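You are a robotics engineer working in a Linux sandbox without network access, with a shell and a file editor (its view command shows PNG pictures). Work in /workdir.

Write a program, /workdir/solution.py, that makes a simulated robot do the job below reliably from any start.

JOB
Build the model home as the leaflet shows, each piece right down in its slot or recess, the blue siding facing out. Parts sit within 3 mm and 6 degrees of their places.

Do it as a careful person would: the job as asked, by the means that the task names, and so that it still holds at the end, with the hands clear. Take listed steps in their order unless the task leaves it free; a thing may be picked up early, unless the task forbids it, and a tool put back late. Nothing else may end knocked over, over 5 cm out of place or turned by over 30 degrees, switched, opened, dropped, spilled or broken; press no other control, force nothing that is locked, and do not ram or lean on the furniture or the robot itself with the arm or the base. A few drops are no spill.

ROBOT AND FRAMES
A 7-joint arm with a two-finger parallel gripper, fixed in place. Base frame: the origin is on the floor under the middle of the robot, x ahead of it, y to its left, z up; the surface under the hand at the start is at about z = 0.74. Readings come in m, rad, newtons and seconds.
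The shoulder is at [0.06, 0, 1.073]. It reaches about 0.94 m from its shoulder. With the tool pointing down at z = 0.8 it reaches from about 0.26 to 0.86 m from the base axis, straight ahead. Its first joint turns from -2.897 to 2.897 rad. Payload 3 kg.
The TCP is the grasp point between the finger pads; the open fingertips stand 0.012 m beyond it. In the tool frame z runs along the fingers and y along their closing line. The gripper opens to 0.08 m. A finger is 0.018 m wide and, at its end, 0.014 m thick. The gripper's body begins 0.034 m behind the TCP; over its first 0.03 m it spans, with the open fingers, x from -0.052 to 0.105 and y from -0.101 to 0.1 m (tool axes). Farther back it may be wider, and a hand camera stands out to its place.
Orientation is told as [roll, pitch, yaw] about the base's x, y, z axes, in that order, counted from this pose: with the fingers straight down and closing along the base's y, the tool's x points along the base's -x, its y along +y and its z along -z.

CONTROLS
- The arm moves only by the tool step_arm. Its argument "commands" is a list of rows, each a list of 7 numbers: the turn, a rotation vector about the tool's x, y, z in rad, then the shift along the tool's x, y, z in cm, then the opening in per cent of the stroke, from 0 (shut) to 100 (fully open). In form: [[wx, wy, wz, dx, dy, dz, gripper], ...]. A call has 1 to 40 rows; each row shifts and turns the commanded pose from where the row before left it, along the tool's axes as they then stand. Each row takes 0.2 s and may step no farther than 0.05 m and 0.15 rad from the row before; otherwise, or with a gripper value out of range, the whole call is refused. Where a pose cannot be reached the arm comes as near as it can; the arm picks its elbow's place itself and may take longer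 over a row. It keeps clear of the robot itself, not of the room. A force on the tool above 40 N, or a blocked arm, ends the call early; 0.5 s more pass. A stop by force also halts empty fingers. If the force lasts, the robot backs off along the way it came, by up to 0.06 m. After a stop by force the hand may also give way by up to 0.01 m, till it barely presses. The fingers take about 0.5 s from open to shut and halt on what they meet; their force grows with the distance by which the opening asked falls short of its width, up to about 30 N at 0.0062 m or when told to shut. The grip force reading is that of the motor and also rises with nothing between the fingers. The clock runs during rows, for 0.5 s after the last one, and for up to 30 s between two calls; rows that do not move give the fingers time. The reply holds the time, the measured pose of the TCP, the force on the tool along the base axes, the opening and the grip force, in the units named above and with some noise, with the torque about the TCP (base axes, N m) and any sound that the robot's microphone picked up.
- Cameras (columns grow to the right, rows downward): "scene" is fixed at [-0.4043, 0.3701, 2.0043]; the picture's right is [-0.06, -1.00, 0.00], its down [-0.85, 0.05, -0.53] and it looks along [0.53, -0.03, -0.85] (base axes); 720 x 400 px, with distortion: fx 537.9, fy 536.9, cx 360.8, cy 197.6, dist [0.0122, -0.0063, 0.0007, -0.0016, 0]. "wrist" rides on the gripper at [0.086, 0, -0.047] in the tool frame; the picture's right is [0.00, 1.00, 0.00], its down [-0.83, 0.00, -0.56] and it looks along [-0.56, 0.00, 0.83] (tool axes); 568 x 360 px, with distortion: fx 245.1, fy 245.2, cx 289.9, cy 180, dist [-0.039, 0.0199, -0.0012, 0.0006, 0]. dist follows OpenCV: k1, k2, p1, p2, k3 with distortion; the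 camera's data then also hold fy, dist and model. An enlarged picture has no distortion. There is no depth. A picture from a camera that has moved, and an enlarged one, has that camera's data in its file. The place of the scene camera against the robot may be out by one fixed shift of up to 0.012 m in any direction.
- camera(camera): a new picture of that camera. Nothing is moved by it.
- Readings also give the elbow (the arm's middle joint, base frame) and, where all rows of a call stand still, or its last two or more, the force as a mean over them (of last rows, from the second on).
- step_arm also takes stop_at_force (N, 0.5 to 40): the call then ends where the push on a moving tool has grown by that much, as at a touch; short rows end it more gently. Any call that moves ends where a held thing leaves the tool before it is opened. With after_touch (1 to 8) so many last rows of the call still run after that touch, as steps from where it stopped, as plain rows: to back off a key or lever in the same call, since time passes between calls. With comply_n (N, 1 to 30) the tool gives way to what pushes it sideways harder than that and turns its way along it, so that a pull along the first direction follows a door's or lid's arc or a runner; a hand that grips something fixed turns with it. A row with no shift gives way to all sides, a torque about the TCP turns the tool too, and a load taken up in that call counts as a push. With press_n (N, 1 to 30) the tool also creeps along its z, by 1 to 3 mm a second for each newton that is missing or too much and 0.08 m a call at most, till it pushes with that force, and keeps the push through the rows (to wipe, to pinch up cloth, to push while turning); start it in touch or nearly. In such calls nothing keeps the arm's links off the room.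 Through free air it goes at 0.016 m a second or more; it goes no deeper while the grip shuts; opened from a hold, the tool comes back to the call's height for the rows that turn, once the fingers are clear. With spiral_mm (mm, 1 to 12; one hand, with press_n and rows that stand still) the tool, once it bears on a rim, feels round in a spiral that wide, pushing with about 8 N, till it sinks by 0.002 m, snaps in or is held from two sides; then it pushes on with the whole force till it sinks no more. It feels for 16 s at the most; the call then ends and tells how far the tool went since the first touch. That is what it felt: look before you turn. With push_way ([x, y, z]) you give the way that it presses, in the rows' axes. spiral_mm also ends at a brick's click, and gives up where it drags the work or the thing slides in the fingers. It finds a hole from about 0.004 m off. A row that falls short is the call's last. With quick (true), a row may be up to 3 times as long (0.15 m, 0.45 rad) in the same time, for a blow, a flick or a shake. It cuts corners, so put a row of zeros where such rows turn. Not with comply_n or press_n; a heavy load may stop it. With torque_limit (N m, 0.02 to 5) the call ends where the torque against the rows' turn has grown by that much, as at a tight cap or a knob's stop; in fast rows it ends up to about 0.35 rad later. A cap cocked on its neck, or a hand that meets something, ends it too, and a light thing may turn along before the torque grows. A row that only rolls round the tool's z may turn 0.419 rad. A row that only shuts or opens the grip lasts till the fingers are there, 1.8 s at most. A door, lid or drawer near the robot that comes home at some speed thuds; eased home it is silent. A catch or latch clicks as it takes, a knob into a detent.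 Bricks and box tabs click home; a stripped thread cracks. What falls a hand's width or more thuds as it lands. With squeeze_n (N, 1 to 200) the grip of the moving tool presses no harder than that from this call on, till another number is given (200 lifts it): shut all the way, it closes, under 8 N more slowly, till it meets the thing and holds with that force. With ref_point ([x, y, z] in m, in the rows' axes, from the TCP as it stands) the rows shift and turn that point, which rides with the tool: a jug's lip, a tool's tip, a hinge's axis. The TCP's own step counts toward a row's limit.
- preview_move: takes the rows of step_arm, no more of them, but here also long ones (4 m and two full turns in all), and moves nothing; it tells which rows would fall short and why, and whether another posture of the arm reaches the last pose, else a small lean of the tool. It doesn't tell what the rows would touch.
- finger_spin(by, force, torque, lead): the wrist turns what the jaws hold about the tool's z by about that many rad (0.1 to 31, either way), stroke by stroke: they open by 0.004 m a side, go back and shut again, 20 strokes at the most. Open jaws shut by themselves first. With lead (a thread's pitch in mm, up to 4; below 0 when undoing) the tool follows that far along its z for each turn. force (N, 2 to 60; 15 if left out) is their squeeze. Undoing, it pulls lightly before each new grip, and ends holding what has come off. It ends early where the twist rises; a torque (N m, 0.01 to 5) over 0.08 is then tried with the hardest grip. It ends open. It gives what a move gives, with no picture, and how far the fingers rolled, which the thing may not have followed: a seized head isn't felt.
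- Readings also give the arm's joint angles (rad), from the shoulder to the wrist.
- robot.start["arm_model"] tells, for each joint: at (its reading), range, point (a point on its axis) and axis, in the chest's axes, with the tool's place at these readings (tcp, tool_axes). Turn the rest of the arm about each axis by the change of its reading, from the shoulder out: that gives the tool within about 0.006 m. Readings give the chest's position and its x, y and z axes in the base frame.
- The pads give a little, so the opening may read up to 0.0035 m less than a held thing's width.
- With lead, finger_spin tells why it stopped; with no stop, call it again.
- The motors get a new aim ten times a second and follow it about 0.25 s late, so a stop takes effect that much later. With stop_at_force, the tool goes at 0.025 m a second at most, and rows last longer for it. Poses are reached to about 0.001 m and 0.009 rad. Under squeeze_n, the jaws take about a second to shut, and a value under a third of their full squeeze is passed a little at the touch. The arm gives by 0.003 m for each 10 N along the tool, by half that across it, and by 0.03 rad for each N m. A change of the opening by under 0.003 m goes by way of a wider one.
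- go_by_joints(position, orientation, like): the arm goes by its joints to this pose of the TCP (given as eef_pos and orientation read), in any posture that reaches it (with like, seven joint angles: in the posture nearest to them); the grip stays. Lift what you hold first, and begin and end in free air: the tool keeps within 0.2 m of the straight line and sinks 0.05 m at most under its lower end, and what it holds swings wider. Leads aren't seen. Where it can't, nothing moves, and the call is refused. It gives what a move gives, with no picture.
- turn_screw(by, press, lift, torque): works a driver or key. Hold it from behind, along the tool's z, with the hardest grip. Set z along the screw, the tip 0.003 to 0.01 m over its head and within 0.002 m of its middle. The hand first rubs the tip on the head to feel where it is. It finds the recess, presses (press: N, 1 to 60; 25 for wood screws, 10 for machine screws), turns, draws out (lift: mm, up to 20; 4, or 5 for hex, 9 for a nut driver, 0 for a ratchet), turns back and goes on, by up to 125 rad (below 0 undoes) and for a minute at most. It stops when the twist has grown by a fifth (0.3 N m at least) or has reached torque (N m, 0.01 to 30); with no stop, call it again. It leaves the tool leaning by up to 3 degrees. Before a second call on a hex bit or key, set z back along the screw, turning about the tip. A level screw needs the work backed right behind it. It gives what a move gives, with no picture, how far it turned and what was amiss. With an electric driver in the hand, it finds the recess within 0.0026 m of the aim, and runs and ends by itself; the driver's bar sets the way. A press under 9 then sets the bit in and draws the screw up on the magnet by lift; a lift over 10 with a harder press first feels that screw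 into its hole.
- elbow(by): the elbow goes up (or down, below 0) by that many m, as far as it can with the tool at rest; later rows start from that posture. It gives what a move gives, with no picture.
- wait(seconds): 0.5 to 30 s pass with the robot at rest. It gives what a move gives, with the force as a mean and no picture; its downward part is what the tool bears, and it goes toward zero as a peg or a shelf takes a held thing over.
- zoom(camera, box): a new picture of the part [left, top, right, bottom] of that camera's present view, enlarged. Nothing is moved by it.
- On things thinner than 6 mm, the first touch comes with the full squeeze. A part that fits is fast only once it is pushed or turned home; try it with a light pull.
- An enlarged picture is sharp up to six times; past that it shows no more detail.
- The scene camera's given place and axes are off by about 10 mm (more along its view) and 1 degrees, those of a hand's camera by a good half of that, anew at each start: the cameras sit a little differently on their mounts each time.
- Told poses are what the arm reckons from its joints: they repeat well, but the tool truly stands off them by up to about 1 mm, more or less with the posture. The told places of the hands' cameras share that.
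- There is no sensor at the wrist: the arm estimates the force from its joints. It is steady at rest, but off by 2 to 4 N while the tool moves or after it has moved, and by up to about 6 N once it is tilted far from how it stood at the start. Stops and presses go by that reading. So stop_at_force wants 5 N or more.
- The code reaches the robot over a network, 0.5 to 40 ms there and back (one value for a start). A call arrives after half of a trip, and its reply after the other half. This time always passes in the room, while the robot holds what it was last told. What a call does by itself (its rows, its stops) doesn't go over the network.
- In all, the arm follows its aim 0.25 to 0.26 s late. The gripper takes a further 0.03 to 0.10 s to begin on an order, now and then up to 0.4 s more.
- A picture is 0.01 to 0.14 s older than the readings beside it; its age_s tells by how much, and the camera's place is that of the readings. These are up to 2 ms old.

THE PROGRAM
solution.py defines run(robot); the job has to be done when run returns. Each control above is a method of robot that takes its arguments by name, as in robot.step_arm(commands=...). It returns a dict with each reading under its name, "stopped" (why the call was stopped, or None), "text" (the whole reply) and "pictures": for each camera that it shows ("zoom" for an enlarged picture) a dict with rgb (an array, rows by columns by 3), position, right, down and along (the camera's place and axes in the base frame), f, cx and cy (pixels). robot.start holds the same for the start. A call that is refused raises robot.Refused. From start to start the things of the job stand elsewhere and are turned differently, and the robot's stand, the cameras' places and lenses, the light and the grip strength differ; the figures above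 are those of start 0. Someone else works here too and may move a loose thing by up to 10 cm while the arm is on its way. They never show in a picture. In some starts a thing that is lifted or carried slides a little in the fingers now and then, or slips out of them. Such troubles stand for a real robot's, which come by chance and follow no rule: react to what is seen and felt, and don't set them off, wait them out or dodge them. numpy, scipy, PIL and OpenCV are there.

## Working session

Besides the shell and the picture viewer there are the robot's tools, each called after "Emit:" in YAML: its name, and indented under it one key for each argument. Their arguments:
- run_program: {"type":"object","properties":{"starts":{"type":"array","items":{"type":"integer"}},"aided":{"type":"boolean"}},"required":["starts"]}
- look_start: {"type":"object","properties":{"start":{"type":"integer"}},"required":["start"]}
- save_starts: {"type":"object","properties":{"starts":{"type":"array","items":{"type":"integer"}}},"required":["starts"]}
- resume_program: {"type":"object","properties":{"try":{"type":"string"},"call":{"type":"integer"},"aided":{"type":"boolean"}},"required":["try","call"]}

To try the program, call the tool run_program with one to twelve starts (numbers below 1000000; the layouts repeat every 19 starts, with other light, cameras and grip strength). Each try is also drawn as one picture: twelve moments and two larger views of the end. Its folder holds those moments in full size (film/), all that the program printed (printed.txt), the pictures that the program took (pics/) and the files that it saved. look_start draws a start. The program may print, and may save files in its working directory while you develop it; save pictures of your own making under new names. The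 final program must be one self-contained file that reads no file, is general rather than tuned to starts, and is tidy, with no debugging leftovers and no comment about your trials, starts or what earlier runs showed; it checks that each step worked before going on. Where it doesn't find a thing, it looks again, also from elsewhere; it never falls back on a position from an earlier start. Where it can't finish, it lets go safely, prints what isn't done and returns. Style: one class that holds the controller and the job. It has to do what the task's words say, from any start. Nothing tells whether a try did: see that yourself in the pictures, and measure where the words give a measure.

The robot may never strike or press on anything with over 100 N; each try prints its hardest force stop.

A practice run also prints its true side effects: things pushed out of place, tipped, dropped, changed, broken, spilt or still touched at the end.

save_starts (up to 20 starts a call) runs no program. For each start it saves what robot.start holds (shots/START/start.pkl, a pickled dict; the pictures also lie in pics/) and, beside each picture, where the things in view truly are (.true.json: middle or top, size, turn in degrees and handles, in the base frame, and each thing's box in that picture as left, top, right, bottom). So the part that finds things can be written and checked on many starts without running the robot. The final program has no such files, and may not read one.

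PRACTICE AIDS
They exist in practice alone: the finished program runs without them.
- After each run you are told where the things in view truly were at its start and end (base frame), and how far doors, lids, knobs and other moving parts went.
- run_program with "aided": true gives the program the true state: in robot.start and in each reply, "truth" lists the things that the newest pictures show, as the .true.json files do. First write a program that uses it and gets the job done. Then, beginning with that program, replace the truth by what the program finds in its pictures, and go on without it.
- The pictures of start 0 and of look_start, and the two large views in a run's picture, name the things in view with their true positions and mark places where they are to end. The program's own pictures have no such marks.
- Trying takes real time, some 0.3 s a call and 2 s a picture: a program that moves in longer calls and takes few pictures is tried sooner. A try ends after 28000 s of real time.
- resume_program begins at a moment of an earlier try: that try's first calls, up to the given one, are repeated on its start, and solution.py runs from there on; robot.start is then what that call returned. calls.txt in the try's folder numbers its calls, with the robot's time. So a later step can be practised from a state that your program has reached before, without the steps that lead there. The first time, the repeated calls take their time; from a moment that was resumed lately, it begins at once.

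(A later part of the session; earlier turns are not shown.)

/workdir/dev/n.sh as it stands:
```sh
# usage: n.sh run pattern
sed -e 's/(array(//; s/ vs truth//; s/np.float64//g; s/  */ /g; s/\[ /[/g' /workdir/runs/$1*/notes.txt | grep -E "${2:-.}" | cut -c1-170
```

Emit:
run_program:
  starts: [57,58,62,64,65,72,74,75,85,86,87,88]
  aided: true

```text
start 57: the program ran to its end; ended at 829 s after 601 calls; force stops 0; side effects: none; picture: runs/015_start57/film.png
truly, at the start (base frame, m): model plot middle [0.399, 0.366, 0.754], turned 143.0 degrees; model door wall middle [0.2, 0.527, 0.78], turned 44.0 degrees; model window wall middle [0.171, 0.557, 0.78], turned 44.0 degrees; model end wall middle [0.059, 0.566, 0.78], turned 44.0 degrees; model end wall middle [0.167, 0.67, 0.78], turned 44.0 degrees; model partition middle [0.088, 0.536, 0.78], turned 44.0 degrees; model partition middle [0.197, 0.64, 0.78], turned 44.0 degrees; model kitchen counter middle [0.534, 0.021, 0.756], turned 136.0 degrees; model sofa middle [0.728, 0.085, 0.752], turned 101.0 degrees; model bathtub middle [0.385, 0.14, 0.749], turned -25.0 degrees; model bed middle [0.558, 0.123, 0.753], turned 102.0 degrees; model porch middle [0.614, 0.188, 0.758], turned 54.0 degrees; model steps middle [0.628, -0.111, 0.748], turned 169.0 degrees; model tree middle [0.466, 0.126, 0.769], turned 95.0 degrees; model roof middle [0.771, 0.251, 0.763], turned -97.0 degrees; model leaflet middle [0.543, 0.576, 0.873], turned -43.0 degrees
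truly, at the end (base frame, m): model plot middle [0.399, 0.366, 0.754], turned 143.0 degrees; model door wall middle [0.419, 0.392, 0.791], turned 142.0 degrees; model window wall middle [0.349, 0.301, 0.791], turned -37.0 degrees; model end wall middle [0.493, 0.263, 0.791], turned 53.0 degrees; model kitchen counter middle [0.431, 0.259, 0.78], turned 142.0 degrees; model sofa middle [0.38, 0.304, 0.776], turned 142.0 degrees; model porch middle [0.469, 0.383, 0.768], turned 142.0 degrees; model steps middle [0.485, 0.403, 0.758], turned 142.0 degrees; model tree middle [0.542, 0.347, 0.779], turned -4.0 degrees; model tree middle [0.384, 0.468, 0.779], turned 161.0 degrees; model roof middle [0.325, 0.391, 0.841], turned -38.0 degrees; model leaflet middle [0.543, 0.576, 0.873], turned -43.0 degrees; wall holder middle [0.157, 0.573, 0.748], turned -46.0 degrees
kitchen counter: it has moved
The model home is built.

start 58: the program ran to its end; ended at 2671 s after 2045 calls; force stops 9, the hardest at 47 N; side effects: none; picture: runs/015_start58/film.png
truly, at the start (base frame, m): model plot middle [0.407, 0.48, 0.754], turned -43.0 degrees; model door wall middle [0.247, 0.675, 0.78], turned 48.0 degrees; model window wall middle [0.216, 0.703, 0.78], turned 48.0 degrees; model end wall middle [0.103, 0.704, 0.78], turned 48.0 degrees; model end wall middle [0.204, 0.815, 0.78], turned 48.0 degrees; model partition middle [0.134, 0.676, 0.78], turned 48.0 degrees; model partition middle [0.235, 0.787, 0.78], turned 48.0 degrees; model kitchen counter middle [0.493, 0.214, 0.756], turned 8.0 degrees; model sofa middle [0.572, 0.338, 0.752], turned -39.0 degrees; model bathtub middle [0.541, 0.188, 0.749], turned 137.0 degrees; model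 bed middle [0.718, 0.166, 0.753], turned -140.0 degrees; model porch middle [0.59, 0.15, 0.758], turned -114.0 degrees; model steps middle [0.691, 0.359, 0.748], turned 51.0 degrees; model tree middle [0.479, 0.664, 0.769], turned -65.0 degrees; model tree middle [0.513, 0.573, 0.769], turned -151.0 degrees; model roof middle [0.816, 0.295, 0.763], turned 27.0 degrees
truly, at the end (base frame, m): model plot middle [0.407, 0.481, 0.754], turned -43.0 degrees; model door wall middle [0.257, 0.691, 0.786], turned 48.0 degrees; model window wall middle [0.463, 0.541, 0.791], turned 137.0 degrees; model end wall middle [0.102, 0.708, 0.78], turned 48.0 degrees; model partition middle [0.14, 0.686, 0.787], turned 46.0 degrees; model kitchen counter middle [0.386, 0.59, 0.78], turned -43.0 degrees; model sofa middle [0.433, 0.54, 0.776], turned -43.0 degrees; model porch middle [0.336, 0.47, 0.768], turned -43.0 degrees; model steps middle [0.319, 0.452, 0.76], turned -43.0 degrees; model tree middle [0.266, 0.514, 0.779], turned -73.0 degrees; model tree middle [0.412, 0.378, 0.779], turned -149.0 degrees; model roof middle [0.479, 0.449, 0.84], turned 137.0 degrees
bathtub: it does not sit right
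bathtub: it has moved
partition: it has moved
partition: it does not go into its place
partition: it does not go into its place
partition: it does not go into its place
partition: it does not go into its place
partition: the arm was stopped on its way (None)
IMPASSE the partition could not be put in its place
Not in place: partition, partition, window wall, end wall, end wall, door wall, roof, porch, steps, tree, tree
end wall: there is no way to take hold of it
end wall: there is no way to take hold of it
end wall: there is no way to take hold of it
end wall: there is no way to take hold of it
end wall: there is no way to take hold of it
end wall: there is no way to take hold of it
IMPASSE the end wall could not be put in its place
end wall: it does not sit right
door wall: it does not go into its place
door wall: it does not go into its place
door wall: it does not go into its place
door wall: it does not go into its place
door wall: it does not go into its place
door wall: it does not go into its place
IMPASSE the door wall could not be put in its place
Not in place: partition, end wall, door wall, roof, porch, steps, tree, tree
steps: it does not sit right
steps: there is no way to take hold of it
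steps: there is no way to take hold of it
steps: there is no way to take hold of it
steps: there is no way to take hold of it
steps: there is no way to take hold of it
IMPASSE the steps could not be put in its place
Not in place: partition, end wall, door wall, steps

start 62: the program ran to its end; ended at 938 s after 677 calls; force stops 0; side effects: none; picture: runs/015_start62/film.png
truly, at the start (base frame, m): model plot middle [0.41, 0.528, 0.754], turned -141.0 degrees; model door wall middle [0.223, 0.646, 0.78], turned 32.0 degrees; model window wall middle [0.201, 0.682, 0.78], turned 32.0 degrees; model end wall middle [0.092, 0.713, 0.78], turned 32.0 degrees; model end wall middle [0.219, 0.793, 0.78], turned 32.0 degrees; model partition middle [0.115, 0.677, 0.78], turned 32.0 degrees; model partition middle [0.242, 0.757, 0.78], turned 32.0 degrees; model kitchen counter middle [0.555, 0.383, 0.756], turned 29.0 degrees; model sofa middle [0.464, 0.265, 0.752], turned 43.0 degrees; model bathtub middle [0.591, 0.156, 0.749], turned 64.0 degrees; model bed middle [0.522, 0.308, 0.753], turned -145.0 degrees; model porch middle [0.723, 0.498, 0.758], turned -78.0 degrees; model steps middle [0.458, 0.344, 0.748], turned 161.0 degrees; model tree middle [0.644, 0.251, 0.769], turned 57.0 degrees; model tree middle [0.644, 0.484, 0.769], turned -163.0 degrees; model roof middle [0.775, 0.329, 0.763], turned -24.0 degrees
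truly, at the end (base frame, m): model plot middle [0.41, 0.528, 0.754], turned -141.0 degrees; model door wall middle [0.39, 0.553, 0.791], turned -141.0 degrees; model window wall middle [0.461, 0.464, 0.791], turned 39.0 degrees; model end wall middle [0.533, 0.594, 0.791], turned 129.0 degrees; model end wall middle [0.318, 0.423, 0.791], turned -52.0 degrees; model kitchen counter middle [0.521, 0.533, 0.78], turned -141.0 degrees; model sofa middle [0.465, 0.495, 0.776], turned -141.0 degrees; model porch middle [0.723, 0.498, 0.758], turned -78.0 degrees; model steps middle [0.395, 0.62, 0.758], turned -141.0 degrees; model tree middle [0.307, 0.538, 0.779], turned 90.0 degrees; model tree middle [0.463, 0.662, 0.779], turned -166.0 degrees; model roof middle [0.367, 0.462, 0.84], turned 39.0 degrees; wall holder middle [0.189, 0.699, 0.748], turned -58.0 degrees; model leaflet middle [0.597, 0.78, 0.873], turned -52.0 degrees
porch: there is no way to take hold of it
porch: there is no way to take hold of it
porch: there is no way to take hold of it
porch: there is no way to take hold of it
porch: there is no way to take hold of it
porch: there is no way to take hold of it
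IMPASSE the porch could not be put in its place
tree: it does not go into its place
tree: there is no free way for the arm
Not in place: porch

start 64: the program ran to its end; ended at 872 s after 591 calls; force stops 0; side effects: none; picture: runs/015_start64/film.png
truly, at the start (base frame, m): model plot middle [0.518, 0.442, 0.754], turned -41.0 degrees; model door wall middle [0.319, 0.626, 0.78], turned 52.0 degrees; model window wall middle [0.286, 0.652, 0.78], turned 52.0 degrees; model end wall middle [0.173, 0.644, 0.78], turned 52.0 degrees; model end wall middle [0.265, 0.762, 0.78], turned 52.0 degrees; model partition middle [0.207, 0.618, 0.78], turned 52.0 degrees; model partition middle [0.299, 0.737, 0.78], turned 52.0 degrees; model kitchen counter middle [0.693, 0.102, 0.756], turned -81.0 degrees; model sofa middle [0.433, 0.319, 0.752], turned -74.0 degrees; model bathtub middle [0.618, 0.575, 0.749], turned -17.0 degrees; model bed middle [0.673, 0.262, 0.753], turned -167.0 degrees; model porch middle [0.741, 0.489, 0.758], turned 149.0 degrees; model steps middle [0.596, 0.241, 0.748], turned -62.0 degrees; model tree middle [0.36, 0.367, 0.769], turned -98.0 degrees; model tree middle [0.715, 0.32, 0.769], turned -13.0 degrees; model roof middle [0.89, 0.268, 0.763], turned -6.0 degrees
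truly, at the end (base frame, m): model plot middle [0.518, 0.442, 0.754], turned -41.0 degrees; model door wall middle [0.497, 0.417, 0.791], turned -41.0 degrees; model window wall middle [0.572, 0.503, 0.791], turned 139.0 degrees; model end wall middle [0.432, 0.55, 0.791], turned -131.0 degrees; model partition middle [0.545, 0.452, 0.791], turned 49.0 degrees; model kitchen counter middle [0.494, 0.55, 0.78], turned -41.0 degrees; model sofa middle [0.542, 0.502, 0.776], turned -41.0 degrees; model porch middle [0.447, 0.429, 0.768], turned 139.0 degrees; model tree middle [0.377, 0.47, 0.779], turned -101.0 degrees; model tree middle [0.528, 0.338, 0.779], turned -69.0 degrees; model roof middle [0.592, 0.41, 0.841], turned -41.0 degrees
steps: the hand met something
steps: the hand met something
The model home is built.

start 65: the program ran to its end; ended at 752 s after 522 calls; force stops 0; side effects: none; picture: runs/015_start65/film.png
truly, at the start (base frame, m): model plot middle [0.333, 0.351, 0.754], turned 133.0 degrees; model door wall middle [0.215, 0.546, 0.78], turned 51.0 degrees; model window wall middle [0.182, 0.573, 0.78], turned 51.0 degrees; model end wall middle [0.07, 0.567, 0.78], turned 51.0 degrees; model end wall middle [0.164, 0.684, 0.78], turned 51.0 degrees; model partition middle [0.102, 0.541, 0.78], turned 51.0 degrees; model partition middle [0.196, 0.657, 0.78], turned 51.0 degrees; model kitchen counter middle [0.419, 0.074, 0.756], turned -13.0 degrees; model sofa middle [0.586, 0.172, 0.752], turned 139.0 degrees; model bathtub middle [0.238, 0.25, 0.749], turned 151.0 degrees; model bed middle [0.502, 0.159, 0.753], turned -74.0 degrees; model porch middle [0.563, -0.076, 0.758], turned -39.0 degrees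; model steps middle [0.602, 0.32, 0.748], turned 38.0 degrees; model tree middle [0.638, 0.027, 0.769], turned -138.0 degrees; model tree middle [0.564, 0.009, 0.769], turned -31.0 degrees; model roof middle [0.683, 0.248, 0.763], turned 60.0 degrees
truly, at the end (base frame, m): model plot middle [0.332, 0.351, 0.754], turned 133.0 degrees; model door wall middle [0.356, 0.373, 0.791], turned 133.0 degrees; model window wall middle [0.273, 0.295, 0.791], turned -47.0 degrees; model end wall middle [0.407, 0.234, 0.791], turned 43.0 degrees; model partition middle [0.305, 0.344, 0.791], turned 43.0 degrees; model kitchen counter middle [0.346, 0.241, 0.78], turned 133.0 degrees; model sofa middle [0.303, 0.293, 0.776], turned 133.0 degrees; model porch middle [0.405, 0.356, 0.768], turned 133.0 degrees; model steps middle [0.423, 0.374, 0.758], turned 133.0 degrees; model tree middle [0.47, 0.309, 0.779], turned -112.0 degrees; model tree middle [0.334, 0.455, 0.779], turned 31.0 degrees; model roof middle [0.263, 0.389, 0.841], turned 133.0 degrees; model leaflet middle [0.538, 0.629, 0.873], turned -50.0 degrees; wall holder middle [0.166, 0.586, 0.748], turned -39.0 degrees
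The model home is built.

start 72: the program ran to its end; ended at 1656 s after 1224 calls; force stops 0; side effects: none; picture: runs/015_start72/film.png
truly, at the start (base frame, m): model plot middle [0.63, -0.042, 0.754], turned -93.0 degrees; model door wall middle [0.608, 0.187, 0.78], turned -10.0 degrees; model window wall middle [0.615, 0.228, 0.78], turned -10.0 degrees; model end wall middle [0.555, 0.324, 0.78], turned -10.0 degrees; model end wall middle [0.703, 0.298, 0.78], turned -10.0 degrees; model partition middle [0.548, 0.282, 0.78], turned -10.0 degrees; model partition middle [0.696, 0.257, 0.78], turned -10.0 degrees; model kitchen counter middle [0.611, -0.393, 0.756], turned -156.0 degrees; model sofa middle [0.478, -0.179, 0.752], turned -165.0 degrees; model bathtub middle [0.518, -0.433, 0.749], turned -173.0 degrees; model bed middle [0.528, -0.362, 0.753], turned 49.0 degrees; model porch middle [0.529, -0.279, 0.758], turned -174.0 degrees; model steps middle [0.698, -0.267, 0.748], turned -177.0 degrees; model tree middle [0.773, -0.028, 0.769], turned -31.0 degrees; model tree middle [0.77, -0.147, 0.769], turned 19.0 degrees; model roof middle [0.81, -0.388, 0.763], turned 159.0 degrees
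truly, at the end (base frame, m): model plot middle [0.63, -0.042, 0.754], turned -93.0 degrees; model door wall middle [0.598, -0.04, 0.791], turned -93.0 degrees; model window wall middle [0.712, -0.046, 0.791], turned 87.0 degrees; model end wall middle [0.662, 0.094, 0.791], turned 177.0 degrees; model end wall middle [0.648, -0.18, 0.791], turned -3.0 degrees; model kitchen counter middle [0.626, -0.41, 0.748], turned -113.0 degrees; model sofa middle [0.692, -0.023, 0.776], turned -93.0 degrees; model porch middle [0.576, 0.006, 0.768], turned 87.0 degrees; model tree middle [0.554, -0.113, 0.779], turned 126.0 degrees; model roof middle [0.65, -0.117, 0.84], turned -93.0 degrees; wall holder middle [0.618, 0.248, 0.748], turned -100.0 degrees
kitchen counter: it does not go into its place
kitchen counter: the arm was stopped on its way (the held thing left the tool; the commanded pose is now the measured one)
IMPASSE the kitchen counter was not found
door wall: it does not go into its place
door wall: it does not sit right
steps: the arm was stopped on its way (the held thing left the tool; the commanded pose is now the measured one)
tree: it does not go into its place
Not in place: kitchen counter

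start 74: the program ran to its end; ended at 819 s after 583 calls; force stops 0; side effects: none; picture: runs/015_start74/film.png
truly, at the start (base frame, m): model plot middle [0.353, 0.37, 0.754], turned -42.0 degrees; model door wall middle [0.143, 0.504, 0.78], turned 35.0 degrees; model window wall middle [0.119, 0.538, 0.78], turned 35.0 degrees; model end wall middle [0.009, 0.563, 0.78], turned 35.0 degrees; model end wall middle [0.132, 0.65, 0.78], turned 35.0 degrees; model partition middle [0.034, 0.529, 0.78], turned 35.0 degrees; model partition middle [0.156, 0.615, 0.78], turned 35.0 degrees; model kitchen counter middle [0.558, 0.076, 0.756], turned 176.0 degrees; model sofa middle [0.28, 0.215, 0.752], turned -93.0 degrees; model bathtub middle [0.588, 0.306, 0.749], turned 137.0 degrees; model bed middle [0.429, 0.133, 0.753], turned -104.0 degrees; model porch middle [0.628, 0.117, 0.758], turned 109.0 degrees; model steps middle [0.546, 0.234, 0.748], turned -7.0 degrees; model tree middle [0.23, 0.255, 0.769], turned -2.0 degrees; model tree middle [0.494, 0.013, 0.769], turned -39.0 degrees; model roof middle [0.723, 0.353, 0.763], turned 72.0 degrees
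truly, at the end (base frame, m): model plot middle [0.354, 0.372, 0.754], turned -42.0 degrees; model door wall middle [0.333, 0.348, 0.791], turned -42.0 degrees; model window wall middle [0.409, 0.432, 0.791], turned 138.0 degrees; model end wall middle [0.27, 0.482, 0.791], turned -132.0 degrees; model end wall middle [0.472, 0.298, 0.791], turned 48.0 degrees; model partition middle [0.381, 0.381, 0.791], turned 48.0 degrees; model partition middle [0.426, 0.34, 0.791], turned 48.0 degrees; model kitchen counter middle [0.332, 0.48, 0.78], turned -42.0 degrees; model sofa middle [0.379, 0.431, 0.776], turned -42.0 degrees; model bathtub middle [0.422, 0.381, 0.773], turned 138.0 degrees; model bed middle [0.467, 0.338, 0.777], turned -42.0 degrees; model porch middle [0.283, 0.361, 0.768], turned 138.0 degrees; model steps middle [0.266, 0.342, 0.758], turned -42.0 degrees; model tree middle [0.214, 0.403, 0.779], turned 58.0 degrees; model tree middle [0.361, 0.269, 0.779], turned 1.0 degrees; model roof middle [0.723, 0.354, 0.763], turned 72.0 degrees
roof: there is no free way for the arm
roof: there is no free way for the arm
roof: there is no free way for the arm
roof: there is no free way for the arm
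roof: there is no free way for the arm
roof: there is no free way for the arm
IMPASSE the roof could not be put in its place
Not in place: roof

start 75: the program ran to its end; ended at 763 s after 529 calls; force stops 0; side effects: none; picture: runs/015_start75/film.png
truly, at the start (base frame, m): model plot middle [0.677, -0.064, 0.754], turned -90.0 degrees; model door wall middle [0.649, 0.141, 0.78], turned -1.0 degrees; model window wall middle [0.65, 0.183, 0.78], turned -1.0 degrees; model end wall middle [0.577, 0.268, 0.78], turned -1.0 degrees; model end wall middle [0.727, 0.265, 0.78], turned -1.0 degrees; model partition middle [0.576, 0.226, 0.78], turned -1.0 degrees; model partition middle [0.726, 0.223, 0.78], turned -1.0 degrees; model kitchen counter middle [0.526, -0.225, 0.756], turned 51.0 degrees; model sofa middle [0.528, -0.071, 0.752], turned -108.0 degrees; model bathtub middle [0.604, -0.342, 0.749], turned -5.0 degrees; model bed middle [0.579, -0.499, 0.753], turned -168.0 degrees; model porch middle [0.495, -0.359, 0.758], turned -171.0 degrees; model steps middle [0.555, -0.442, 0.748], turned -21.0 degrees; model tree middle [0.733, -0.409, 0.769], turned -179.0 degrees; model tree middle [0.649, -0.273, 0.769], turned 2.0 degrees; model roof middle [0.836, -0.41, 0.763], turned -2.0 degrees
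truly, at the end (base frame, m): model plot middle [0.677, -0.064, 0.754], turned -90.0 degrees; model door wall middle [0.646, -0.064, 0.791], turned -90.0 degrees; model window wall middle [0.76, -0.065, 0.791], turned 90.0 degrees; model end wall middle [0.703, 0.073, 0.791], turned 180.0 degrees; model partition middle [0.703, -0.077, 0.791], turned 0.0 degrees; model sofa middle [0.739, -0.042, 0.776], turned -90.0 degrees; model porch middle [0.621, -0.019, 0.768], turned -90.0 degrees; model steps middle [0.596, -0.018, 0.758], turned -90.0 degrees; model tree middle [0.605, -0.138, 0.779], turned 162.0 degrees; model roof middle [0.703, -0.139, 0.841], turned -90.0 degrees; model leaflet middle [0.98, -0.094, 0.873], turned -93.0 degrees; wall holder middle [0.651, 0.204, 0.748], turned -91.0 degrees
porch: it has moved
The model home is built.

start 85: the program ran to its end; ended at 823 s after 589 calls; force stops 0; side effects: none; picture: runs/015_start85/film.png
truly, at the start (base frame, m): model plot middle [0.477, 0.421, 0.754], turned -45.0 degrees; model door wall middle [0.332, 0.586, 0.78], turned 45.0 degrees; model window wall middle [0.302, 0.615, 0.78], turned 45.0 degrees; model end wall middle [0.19, 0.621, 0.78], turned 45.0 degrees; model end wall middle [0.296, 0.728, 0.78], turned 45.0 degrees; model partition middle [0.22, 0.592, 0.78], turned 45.0 degrees; model partition middle [0.325, 0.698, 0.78], turned 45.0 degrees; model kitchen counter middle [0.597, 0.533, 0.756], turned -148.0 degrees; model sofa middle [0.354, 0.348, 0.752], turned -41.0 degrees; model bathtub middle [0.465, 0.224, 0.749], turned -95.0 degrees; model bed middle [0.515, 0.174, 0.753], turned 67.0 degrees; model porch middle [0.771, 0.425,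 0.758], turned -68.0 degrees; model steps middle [0.711, 0.098, 0.748], turned -39.0 degrees; model tree middle [0.4, 0.306, 0.769], turned 58.0 degrees; model tree middle [0.743, 0.357, 0.769], turned -31.0 degrees; model roof middle [0.775, 0.217, 0.763], turned -118.0 degrees
truly, at the end (base frame, m): model plot middle [0.477, 0.421, 0.754], turned -45.0 degrees; model door wall middle [0.455, 0.398, 0.791], turned -45.0 degrees; model window wall middle [0.535, 0.479, 0.791], turned 135.0 degrees; model end wall middle [0.398, 0.535, 0.791], turned -135.0 degrees; model kitchen counter middle [0.455, 0.536, 0.782], turned -45.0 degrees; model sofa middle [0.505, 0.479, 0.776], turned -45.0 degrees; model porch middle [0.406, 0.413, 0.768], turned -45.0 degrees; model tree middle [0.338, 0.458, 0.779], turned 96.0 degrees; model tree middle [0.479, 0.317, 0.779], turned -91.0 degrees; model roof middle [0.548, 0.385, 0.84], turned -45.0 degrees; wall holder middle [0.288, 0.63, 0.748], turned -45.0 degrees
The model home is built.

start 86: the program ran to its end; ended at 974 s after 647 calls; force stops 0; side effects: none; picture: runs/015_start86/film.png
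truly, at the start (base frame, m): model plot middle [0.458, 0.412, 0.754], turned -47.0 degrees; model door wall middle [0.247, 0.548, 0.78], turned 36.0 degrees; model window wall middle [0.222, 0.581, 0.78], turned 36.0 degrees; model end wall middle [0.112, 0.605, 0.78], turned 36.0 degrees; model end wall middle [0.233, 0.694, 0.78], turned 36.0 degrees; model partition middle [0.137, 0.571, 0.78], turned 36.0 degrees; model partition middle [0.258, 0.66, 0.78], turned 36.0 degrees; model kitchen counter middle [0.55, 0.174, 0.756], turned -127.0 degrees; model sofa middle [0.663, 0.176, 0.752], turned 39.0 degrees; model bathtub middle [0.609, 0.084, 0.749], turned -135.0 degrees; model bed middle [0.505, 0.093, 0.753], turned -126.0 degrees; model porch middle [0.424, 0.176, 0.758], turned -47.0 degrees; model steps middle [0.659, 0.038, 0.748], turned 132.0 degrees; model tree middle [0.642, 0.279, 0.769], turned 161.0 degrees; model tree middle [0.633, 0.456, 0.769], turned -12.0 degrees; model roof middle [0.762, 0.238, 0.763], turned 136.0 degrees
truly, at the end (base frame, m): model plot middle [0.458, 0.412, 0.754], turned -47.0 degrees; model door wall middle [0.434, 0.391, 0.791], turned -47.0 degrees; model window wall middle [0.518, 0.468, 0.791], turned 133.0 degrees; model end wall middle [0.383, 0.53, 0.791], turned -137.0 degrees; model end wall middle [0.569, 0.328, 0.791], turned 43.0 degrees; model kitchen counter middle [0.445, 0.523, 0.78], turned -47.0 degrees; model sofa middle [0.488, 0.47, 0.776], turned -47.0 degrees; model porch middle [0.386, 0.407, 0.768], turned 133.0 degrees; model steps middle [0.367, 0.391, 0.758], turned -48.0 degrees; model tree middle [0.32, 0.456, 0.779], turned 7.0 degrees; model tree middle [0.595, 0.022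, 0.769], turned -53.0 degrees; model roof middle [0.527, 0.373, 0.84], turned 133.0 degrees; countertop sample middle [0.81, -0.025, 0.748], turned -51.0 degrees
bathtub: it has moved
tree: a pose is out of reach
tree: a pose is out of reach
tree: a pose is out of reach
tree: a pose is out of reach
tree: a pose is out of reach
IMPASSE the tree could not be put in its place
Not in place: tree
Not in place: tree

start 87: the program ran to its end; ended at 1914 s after 1348 calls; force stops 0; side effects: none; picture: runs/015_start87/film.png
truly, at the start (base frame, m): model plot middle [0.473, 0.358, 0.754], turned -44.0 degrees; model door wall middle [0.347, 0.558, 0.78], turned 46.0 degrees; model window wall middle [0.317, 0.587, 0.78], turned 46.0 degrees; model end wall middle [0.204, 0.59, 0.78], turned 46.0 degrees; model end wall middle [0.307, 0.699, 0.78], turned 46.0 degrees; model partition middle [0.234, 0.561, 0.78], turned 46.0 degrees; model partition middle [0.338, 0.67, 0.78], turned 46.0 degrees; model kitchen counter middle [0.383, 0.232, 0.756], turned -144.0 degrees; model sofa middle [0.673, -0.001, 0.752], turned -159.0 degrees; model bathtub middle [0.573, 0.523, 0.749], turned -178.0 degrees; model bed middle [0.756, 0.021, 0.753], turned -162.0 degrees; model porch middle [0.606, 0.167, 0.758], turned -114.0 degrees; model steps middle [0.746, -0.075, 0.748], turned 104.0 degrees; model tree middle [0.633, 0.048, 0.769], turned -93.0 degrees; model tree middle [0.668, 0.427, 0.769], turned -124.0 degrees; model roof middle [0.759, 0.221, 0.763], turned 160.0 degrees
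truly, at the end (base frame, m): model plot middle [0.473, 0.358, 0.754], turned -44.0 degrees; model door wall middle [0.462, 0.324, 0.797], turned -44.0 degrees; model window wall middle [0.531, 0.417, 0.791], turned 136.0 degrees; model end wall middle [0.393, 0.472, 0.791], turned -134.0 degrees; model end wall middle [0.589, 0.28, 0.791], turned 46.0 degrees; model partition middle [0.544, 0.324, 0.791], turned 46.0 degrees; model kitchen counter middle [0.454, 0.467, 0.78], turned -44.0 degrees; model sofa middle [0.5, 0.417, 0.776], turned -44.0 degrees; model bathtub middle [0.542, 0.365, 0.773], turned 136.0 degrees; model bed middle [0.585, 0.321, 0.777], turned -45.0 degrees; model porch middle [0.402, 0.349, 0.768], turned 136.0 degrees; model steps middle [0.384, 0.331, 0.758], turned -44.0 degrees; model tree middle [0.333, 0.394, 0.779], turned 8.0 degrees; model tree middle [0.673, -0.068, 0.769], turned 126.0 degrees; model roof middle [0.543, 0.326, 0.846], turned 136.0 degrees
roof: it does not go into its place
roof: it does not go into its place
roof: it has moved
roof: it does not go into its place
roof: it does not sit right
roof: it does not go into its place
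IMPASSE the roof could not be put in its place
Not in place: roof, porch, steps, tree, tree
steps: it does not sit right
IMPASSE the tree could not be put in its place
Not in place: roof, tree

start 88: the program ran to its end; ended at 1003 s after 710 calls; force stops 0; side effects: none; picture: runs/015_start88/film.png
truly, at the start (base frame, m): model plot middle [0.44, 0.307, 0.754], turned -42.0 degrees; model door wall middle [0.308, 0.508, 0.78], turned 55.0 degrees; model window wall middle [0.274, 0.532, 0.78], turned 55.0 degrees; model end wall middle [0.162, 0.518, 0.78], turned 55.0 degrees; model end wall middle [0.247, 0.642, 0.78], turned 55.0 degrees; model partition middle [0.196, 0.494, 0.78], turned 55.0 degrees; model partition middle [0.282, 0.618, 0.78], turned 55.0 degrees; model kitchen counter middle [0.53, 0.07, 0.756], turned 85.0 degrees; model sofa middle [0.679, -0.077, 0.752], turned -146.0 degrees; model bathtub middle [0.359, 0.183, 0.749], turned -41.0 degrees; model bed middle [0.441, 0.061, 0.753], turned -143.0 degrees; model porch middle [0.666, 0.318, 0.758], turned 150.0 degrees; model steps middle [0.629, 0.064, 0.748], turned -173.0 degrees; model tree middle [0.527, -0.015, 0.769], turned -91.0 degrees; model tree middle [0.651, 0.202, 0.769], turned 26.0 degrees; model roof middle [0.817, 0.218, 0.763], turned -29.0 degrees
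truly, at the end (base frame, m): model plot middle [0.44, 0.307, 0.754], turned -42.0 degrees; model door wall middle [0.418, 0.283, 0.791], turned -42.0 degrees; model window wall middle [0.494, 0.368, 0.791], turned 138.0 degrees; model end wall middle [0.354, 0.416, 0.791], turned -132.0 degrees; model partition middle [0.466, 0.317, 0.791], turned 49.0 degrees; model kitchen counter middle [0.416, 0.416, 0.78], turned -42.0 degrees; model sofa middle [0.464, 0.367, 0.776], turned -41.0 degrees; model porch middle [0.369, 0.295, 0.768], turned -42.0 degrees; model steps middle [0.352, 0.275, 0.758], turned -41.0 degrees; model tree middle [0.298, 0.335, 0.779], turned 23.0 degrees; model tree middle [0.448, 0.204, 0.779], turned -34.0 degrees; model roof middle [0.513, 0.275, 0.84], turned -42.0 degrees
door wall: it does not sit right
porch: the arm was stopped on its way (stopped in row 7: the held thing left the tool; the commanded pose is now the measured one)
tree: the plot has been moved
The model home is built.
```

```bash
cd /workdir; tail -qn1 runs/015_*/notes.txt | cut -c1-150; for s in 57 58 62 64 65 72 74 75 85 86 87 88; do echo "== $s: $(grep -c ' entry ' runs/015_start$s/notes.txt) entries, slid: $(grep ' slid ' runs/015_start$s/notes.txt | sed -E 's/t[0-9]+ slid //; s/ +/ /g' | awk '{printf "%s ", $0}' | cut -c1-420)"; done
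```

```text
real 1335s cpu 92s rss 339 sim 829s calls 601 pics 204 mount [2.1 2.4 2.4] [5.3 6.  8.6]
real 4307s cpu 236s rss 388 sim 2671s calls 2045 pics 688 mount [ 5.2 -0.1 -5.7] [ 4.   1.1 -9.2]
real 1475s cpu 99s rss 332 sim 938s calls 677 pics 223 mount [ 7.5 -2.  -8.4] [-1.7 -4.9  1.9]
real 1318s cpu 98s rss 331 sim 872s calls 591 pics 185 mount [1.8 0.3 2. ] [ 6.9  1.4 -0.3]
real 1185s cpu 81s rss 326 sim 752s calls 522 pics 173 mount [ 1.1 -4.9 12.9] [-0.4 -2.4  1.8]
real 2528s cpu 164s rss 338 sim 1656s calls 1224 pics 431 mount [-2.3 -4.3 -1.5] [-4.2 -6.9  7.6]
real 1272s cpu 95s rss 328 sim 819s calls 583 pics 181 mount [ 4.5 -4.1  2.4] [-6.1  1.3 -5.6]
real 1169s cpu 85s rss 338 sim 763s calls 529 pics 173 mount [-0.3  2.6 14.1] [-1.8  2.9 -7.3]
real 1249s cpu 88s rss 334 sim 823s calls 589 pics 201 mount [ -3.4   0.5 -10.1] [2.8 4.2 2. ]
real 1356s cpu 103s rss 338 sim 974s calls 647 pics 196 mount [ 0.3 -1.5  7. ] [-1.8  3.5  0.8]
real 3288s cpu 262s rss 334 sim 1914s calls 1348 pics 458 mount [ 3.6 -3.5  4.4] [ 3.3 -8.  -0.1]
real 1534s cpu 118s rss 327 sim 1003s calls 710 pics 238 mount [10.4 -6.9  8. ] [ 1.5 -6.4  7.6]
== 57: 23 entries, slid: 
== 58: 173 entries, slid: #388 partition [ -0.1 0.7 1.7 -0.6 -17.7 -0.8] #397 partition [-0.4 0.2 1.5 -0.7 -9.7 0.2] #404 partition [ 0.1 0.1 1.2 0.1 -27.6 0.3] #426 partition [ -0.3 1. 3.5 7.1 -20.8 4.6] #433 partition [ -0.7 0.2 2.4 5. -23.7 0.8] #441 partition [-0.3 0.4 2.2 3.7 -9.7 2.3] #447 partition [ 0.5 -0.1 1.2 -0.7 -62.5 -2. ] #457 partition [ 0.3 -0.2 -2.4 -3.6 -9.9 4.6] #459 partition [ 0.6 -0.3 -2. -2.5 -40.3 1.3] #466 partition 
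== 62: 29 entries, slid: #271 end wall [ 0. 0.5 1.6 0.8 -15.7 0.9] #479 tree [ 0.4 0.2 -0.4 -2.7 -49.1 -0.4] #483 tree [ 6.8 -0.1 0.1 -0.4 -251. -0.2] #519 tree [-0.5 -0. 0.1 0.2 28.8 -0. ] #607 tree [ -5.2 0.6 0.5 2.1 225.3 -0.9] 
== 64: 18 entries, slid: #406 porch [ 0.3 -0.1 -0. -0.7 -36.1 2.9] #492 steps [-1.5 0. 1.4 -0. -7.4 0.1] 
== 65: 17 entries, slid: #255 window wall [ -0. 0. 0.1 -0. -25.6 0.8] 
== 72: 67 entries, slid: #531 door wall [ 0. 0. 1.6 -0. -5.2 2.5] #615 door wall [ 0. 0. 1.4 -0. 16.9 1.7] #701 door wall [ 0. -0.1 1.7 0.1 16.5 0.2] #836 porch [-0.4 -0. -0.3 0.4 30.6 -0.3] #870 steps [ 3.5 -0.5 -2.8 -0.2 -49.7 0.4] #1031 tree [ 0.1 0. -0.4 -3. 38.5 0.1] #1116 tree [-1. 0.2 -1. -0.9 27.7 0. ] 
== 74: 21 entries, slid: #49 sofa [ 1.3 -0.1 -0.6 -0.4 41.6 0.8] #260 window wall [ 0. 0.1 1.3 4.6 25.3 -1. ] #479 steps [-0.4 -0.3 0.2 -0.4 53. 0.4] #483 steps [ -0.2 0. -0.7 -0.6 273.9 0.4] #488 steps [ -1.1 -0. 0.1 -0.5 -47.1 -0. ] #490 steps [-1.4 -0. -0. -0.3 -5.5 0. ] #499 steps [ -1.6 -0. -0.5 0.3 -73.2 -0.2] 
== 75: 15 entries, slid: #417 porch [-0.4 -0. -0.2 -0.6 26.4 1. ] #513 tree [ 1.5 -0. -0.4 0.1 -18.7 0.1] 
== 85: 16 entries, slid: #149 kitchen counter [ 7. 0.4 0.8 -0.6 -15.2 0.3] #153 kitchen counter [-1.5 0.1 -0.3 -0.4 59.4 2.4] #159 kitchen counter [-1.3 -0. 0.4 -0.3 24.7 0.5] #161 kitchen counter [-1.2 0.1 -1.1 0.1 -8.9 -1.5] #167 kitchen counter [-1.5 -0. -0.4 -0. 9.9 -1.1] #190 bed [ -0.4 0.5 -0.4 0.3 -37.7 0.7] #311 window wall [ 0. -0.4 2.8 -9.4 21.2 0.5] #315 window wall [ 0. 0.5 -1.7 -0.3 -11.7 -2.3] #500 steps [ -0.5 0.4 0.6 0.3 -28.
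== 86: 21 entries, slid: #424 porch [ 0.2 -0. -0.5 0.6 -35.7 -1.3] 
== 87: 97 entries, slid: #51 sofa [ 1.1 0.2 -2.4 1. -64.7 -2.5] #347 door wall [ 0. -0.3 -0.3 -3. 43.7 -4.5] #355 door wall [ 0. 0.1 -0.1 -2.6 43.4 -0.8] #363 door wall [ 0. -0.1 0.2 -3.4 59.1 -1.1] #371 door wall [ 0. -0. -0.1 -1.4 25.5 0.7] #379 door wall [ 0. 0.4 2. -0.3 43.1 1.3] #387 door wall [-0. 0.1 0. -2.2 42.1 2.3] #394 door wall [-0. 0.2 0. -2.1 48.4 -0.7] #424 door wall [-0. -0.5 -1.6 0.4 -9. -3. ] #516 roof [ 0.2 0.1 -2.8 0.8 41
== 88: 23 entries, slid: #49 sofa [-0.5 0. 1.2 -0.8 0.9 -0.9] #65 sofa [ 0.1 0. -0.1 -0.6 -44.5 -1.4] #132 bed [ -0.7 0.2 -0.9 -0.5 -36.7 1.6] #157 bathtub [ 0.2 0. 1.2 -1.5 26.2 0.4] #162 bathtub [-0.4 -0.1 -1.9 -0.6 10.7 -1.6] #222 partition [-0.9 0.1 1. 0.8 -0.1 0.4] #282 end wall [ 0.8 0.1 -1.2 -0.8 6. 2.8] #430 door wall [ 0. -0.4 -1.8 -2.8 -17.6 -0.8] #571 steps [-0.3 0.1 0. 1.4 84.9 -0.5] #624 tree [ -0.5 0.3 0.7 1.8 -25.5 0.1] #658 t
```

```bash
cd /workdir; sh dev/n.sh 015_start85 'counter' | cut -c1-150
```

```text
#72 t108 examine kitchen counter 0.63 0.53 [-706.2 167.1 -0.1] yaw -76.3 tilt 0
#79 t117 examine kitchen counter 0.72 0.86 [-599.2 227.3 0.3] yaw -74.8 tilt 0
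#83 t123 examine kitchen counter 0.61 0.72 [-763.4 216.7 -0.2] yaw 102.7 tilt 0
#87 t129 examine kitchen counter 0.70 0.66 [-618.3 169.4 -0.4] yaw 107.1 tilt 0
#92 t137 examine kitchen counter 0.86 1.24 [-7.4 -4.4 -0.3] yaw -0.2 tilt 0
#97 t143 examine kitchen counter 0.82 0.84 [223.7 -530.4 -0.2] yaw 84.9 tilt 0
#124 t172 examine kitchen counter 1.21 0.82 [-8.6 -5.3 0.3] yaw -0.0 tilt 0
#129 t181 examine kitchen counter 0.63 0.65 [-451. 21.2 0.7] yaw -77.2 tilt 0
#135 t189 examine kitchen counter 0.74 0.67 [238.2 -537.7 0. ] yaw -83.2 tilt 0
#139 t193 pick kitchen counter 0.74 merit 22.4 tilt 0.17 final True [-7.5 -4.3 -0. ] yaw -0.6 tilt 0
#142 t198 grasp kitchen counter 16.4
#143 t198 held kitchen counter 0.70 0.64 0.83 [0.2 0.3 1. ] yaw -0.3 tilt 0 by [8.9 0.5 1. ] [-1. -28. 3.]
#149 t206 held kitchen counter 0.62 0.58 0.69 [0. -0.2 2.3] yaw -0.1 tilt 0 by [8.5 0.4 1.8] [-1. -35. 0.]
#149 t206 slid kitchen counter [7. 0.4 0.8 -0.6 -15.2 0.3]
#153 t210 held kitchen counter 0.83 0.70 0.77 [0.1 -1.3 1.4] yaw 0.0 tilt 1 by [-0. 0.1 0.7] [-0. 39. 2.]
#153 t210 slid kitchen counter [-1.5 0.1 -0.3 -0.4 59.4 2.4]
#155 t212 entry kitchen counter (0, 0) off [-0.1 -0.3 6.7] [-2. 1. 2.]
#156 t214 down kitchen counter 3.5 True off [-0.3 0. 3.4] [-2. 1. 2.]
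#157 t216 down kitchen counter 2.0 True off [-0.2 -0.1 1.8] [-2. -6. 1.]
#158 t218 down kitchen counter 2.0 True off [-0.2 0. 1.8] [-2. -6. 1.]
#159 t218 held kitchen counter 0.89 0.83 0.76 [1.7 -2.3 1.9] yaw 0.1 tilt 4 by [0.2 -0. 1.4] [-0. 5. 0.]
#159 t218 slid kitchen counter [-1.3 -0. 0.4 -0.3 24.7 0.5]
#161 t220 held kitchen counter 0.82 0.79 0.73 [2.8 -3.5 0.8] yaw 0.0 tilt 4 by [0.3 0.1 -0.1] [0. -29. -1.]
#161 t220 slid kitchen counter [-1.2 0.1 -1.1 0.1 -8.9 -1.5]
#164 t222 entry kitchen counter (1.4, 0) off [1.7 -0.1 6.9] [-4. -4. 1.]
#165 t225 down kitchen counter 1.4 True off [1.8 0.2 1.2] [5. -4. 0.]
#166 t227 down kitchen counter 1.4 True off [1.9 0.3 1.2] [5. -4. 0.]
#167 t227 held kitchen counter 0.84 0.66 0.74 [3.2 -3.9 0.5] yaw -0.1 tilt 5 by [0. -0. 0.6] [-0. -10. -1.]
#167 t227 slid kitchen counter [-1.5 -0. -0.4 -0. 9.9 -1.1]
#173 t234 inspect kitchen counter 0.72 height 1.9 miss 1.7 [4.4 -5.4 0.1] yaw 0.2 tilt 4 off [-0.2 -0.5 1.6] [6. 8. 4.]
```

```bash
cd /workdir; sh dev/n.sh 015_start87 'door wall|plot plot' | sed -n '/examine door/,/inspect door/p' | sed 's/door wall //' | cut -c1-125 | awk 'NR<=32 || /inspect/'; echo; sh dev/n.sh 015_start88 'door wall|plot plot' | sed -n '/examine door/,$p' | sed 's/door wall //' | cut -c1-125 | head -22
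```

```text
#325 t483 examine 1.78 1.64 [0.4 -1.3 -0.4] yaw 0.3 tilt 0
#328 t488 pick 0.98 merit 19.6 tilt 0.00 final True [-0.2 -1.3 -0.4] yaw 0.4 tilt 0
#331 t493 grasp 5.8
#332 t493 held 0.95 0.85 0.78 [-0.4 -1. 2.1] yaw -0.5 tilt 0 by [0. 0.2 2.5] [4. 2. -2.]
#337 t500 held 0.99 0.91 0.84 [-0. 0.5 1.5] yaw -0.4 tilt 0 by [-0. -0.1 1.7] [-1. -8. 0.]
#338 t500 plot plot 0.79 0.69 [0.6 -0.6 0.2] yaw -0.4 tilt 0 moved [-0.1 -0.5 0.4] [0. -0. -1.]
#341 t505 held 0.93 0.85 0.78 [-0.3 0. 0.9] yaw -0.5 tilt 0 by [-0. -0.1 1.5] [-2. -3. -1.]
#342 t505 plot plot 0.79 0.69 [1. -0.7 -0.1] yaw -0.5 tilt 0 moved [0.4 -0.1 -0.3] [-0. -0. -0.]
#343 t507 entry (0, 0) off [0.2 0.4 12.4] [-2. -1. 0.]
#344 t509 down 9.1 True off [0.5 0.1 8.5] [-2. 4. -3.]
#345 t512 down 5.7 True off [0.3 0.2 5.1] [-2. 4. 2.]
#346 t514 down 5.4 True off [0.2 -0.1 4.7] [0. 6. -1.]
#347 t514 held 0.86 0.83 0.74 [0.2 1. 0.9] yaw -0.7 tilt 2 by [0. -0.3 1.2] [-3. 46. -4.]
#347 t514 slid [0. -0.3 -0.3 -3. 43.7 -4.5]
#349 t515 held 0.88 0.79 0.74 [-0.3 1.6 -0.2] yaw -0.8 tilt 2 by [0. -0.1 0.6] [-3. 20. -2.]
#350 t515 plot plot 0.82 0.74 [0.9 -1. -0.3] yaw -0.4 tilt 0 moved [-0.1 -0.3 -0.2] [-0. -0. 2.]
#351 t517 entry (1.4, 0) off [1. -0.5 13.2] [-1. 3. 1.]
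#352 t519 down 8.0 True off [2.1 -0.4 7.7] [1. 3. -3.]
#353 t522 down 4.6 True off [3.3 -0.6 3.4] [-4. 10. -2.]
#354 t524 down 4.2 True off [3.3 -0.8 3.5] [-4. 6. -1.]
#355 t524 held 0.87 0.79 0.72 [-1.5 1.9 -0.1] yaw -0.5 tilt 2 by [0. 0.1 1.4] [-3. 45. -1.]
#355 t524 slid [0. 0.1 -0.1 -2.6 43.4 -0.8]
#357 t526 held 0.90 0.81 0.75 [-1.5 1.4 -0.4] yaw -0.7 tilt 2 by [0. -0. 1.] [-3. 13. -0.]
#358 t526 plot plot 0.81 0.69 [1.1 -0.8 -0.3] yaw -0.4 tilt 0 moved [0.2 0.1 -0.1] [-0. -0. 0.]
#359 t527 entry (-1.4, 0) off [-1. 0.1 12.9] [-1. 1. 3.]
#360 t530 down 8.5 True off [-1.5 -0.2 7.7] [-2. 7. -0.]
#361 t532 down 4.1 True off [-1.9 -0.2 3.6] [-1. 4. -3.]
#362 t534 down 3.8 True off [-2. -0.3 3.5] [-1. 2. -3.]
#363 t534 held 0.90 0.83 0.78 [-1.4 3.3 -1.1] yaw -0.6 tilt 2 by [0. -0.1 1.7] [-3. 61. -1.]
#363 t534 slid [0. -0.1 0.2 -3.4 59.1 -1.1]
#365 t536 held 0.94 0.86 0.79 [-1.6 2.7 -0.8] yaw -0.6 tilt 2 by [0. -0. 1.] [-3. 14. -1.]
#366 t536 plot plot 0.80 0.70 [1.1 -0.8 -0.4] yaw -0.4 tilt 0 moved [-0. 0.1 -0.1] [-0. -0. -0.]
#430 t614 inspect 0.77 height 1.2 miss 2.0 [-6.6 5.4 -5.8] yaw -0.0 tilt 2 off [1.7 -1.3 0.5] [-27. 5. 7.]

#333 t484 examine 1.72 1.57 [0.4 -0.1 -0.5] yaw 0.4 tilt 0
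#336 t489 pick 0.87 merit 19.6 tilt 0.00 final True [0.1 0.1 -0.5] yaw 0.4 tilt 0
#339 t494 grasp 5.6
#340 t494 held 0.94 0.85 0.74 [0.1 -0.3 -0.2] yaw 0.1 tilt 0 by [-0. -0. -0.1] [-3. -1. -4.]
#345 t500 held 0.72 0.62 0.56 [0.1 0.6 -0.6] yaw -0.6 tilt 0 by [0. 0.1 -0.2] [-2. 4. -3.]
#346 t500 plot plot 0.74 0.63 [-0.3 -0.6 -0.7] yaw 0.2 tilt 0 moved [-0.4 -0.8 -0.3] [1. -0. -3.]
#349 t506 held 0.69 0.61 0.55 [-1. 0.8 -0.8] yaw -0.5 tilt 0 by [-0. -0.2 -0.4] [-3. 0. 1.]
#350 t506 plot plot 0.80 0.70 [0.2 -0.6 -0.9] yaw 0.4 tilt 0 moved [0.5 -0. -0.1] [0. -0. 2.]
#351 t508 entry (0, 0) off [0.4 -0.4 12.5] [-2. 2. 2.]
#352 t510 down 8.5 True off [1.1 -0.4 7.7] [5. 6. 0.]
#353 t514 down 0.9 True off [0.7 -0. 0.3] [-4. -5. -1.]
#354 t516 down 0.9 True off [0.7 -0.3 0.3] [-4. -5. -1.]
#360 t523 inspect 0.74 height 6.5 miss 2.2 [-0.8 -0.9 1.1] yaw 0.5 tilt 0 off [-1.5 -1.1 2. ] [-9. 37. 3.]
#360 >>> door wall: it does not sit right
#364 t526 examine 1.24 0.99 [-0.6 -1.4 1.6] yaw 0.7 tilt 0
#370 t536 examine 0.80 0.80 [-52.6 -46.5 -17.8] yaw 0.5 tilt 0
#374 t542 examine 0.85 0.87 [-73.5 -30.1 -17.4] yaw 0.1 tilt 0
#380 t551 examine 0.49 0.52 [-98.3 -128.1 -17.9] yaw 176.1 tilt 0
#404 t578 examine 0.61 0.51 [-367.2 474. -17.9] yaw 177.0 tilt 0
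#408 t584 examine 0.66 0.69 [-584.6 457. -18.1] yaw -4.8 tilt 0
#413 t591 examine 0.00 0.00 [340.2 370.5 -18. ] yaw 146.7 tilt 0
#417 t596 pick 0.82 merit 24.0 tilt 0.00 final True [-0.4 -1.2 1.6] yaw 0.5 tilt 0
```

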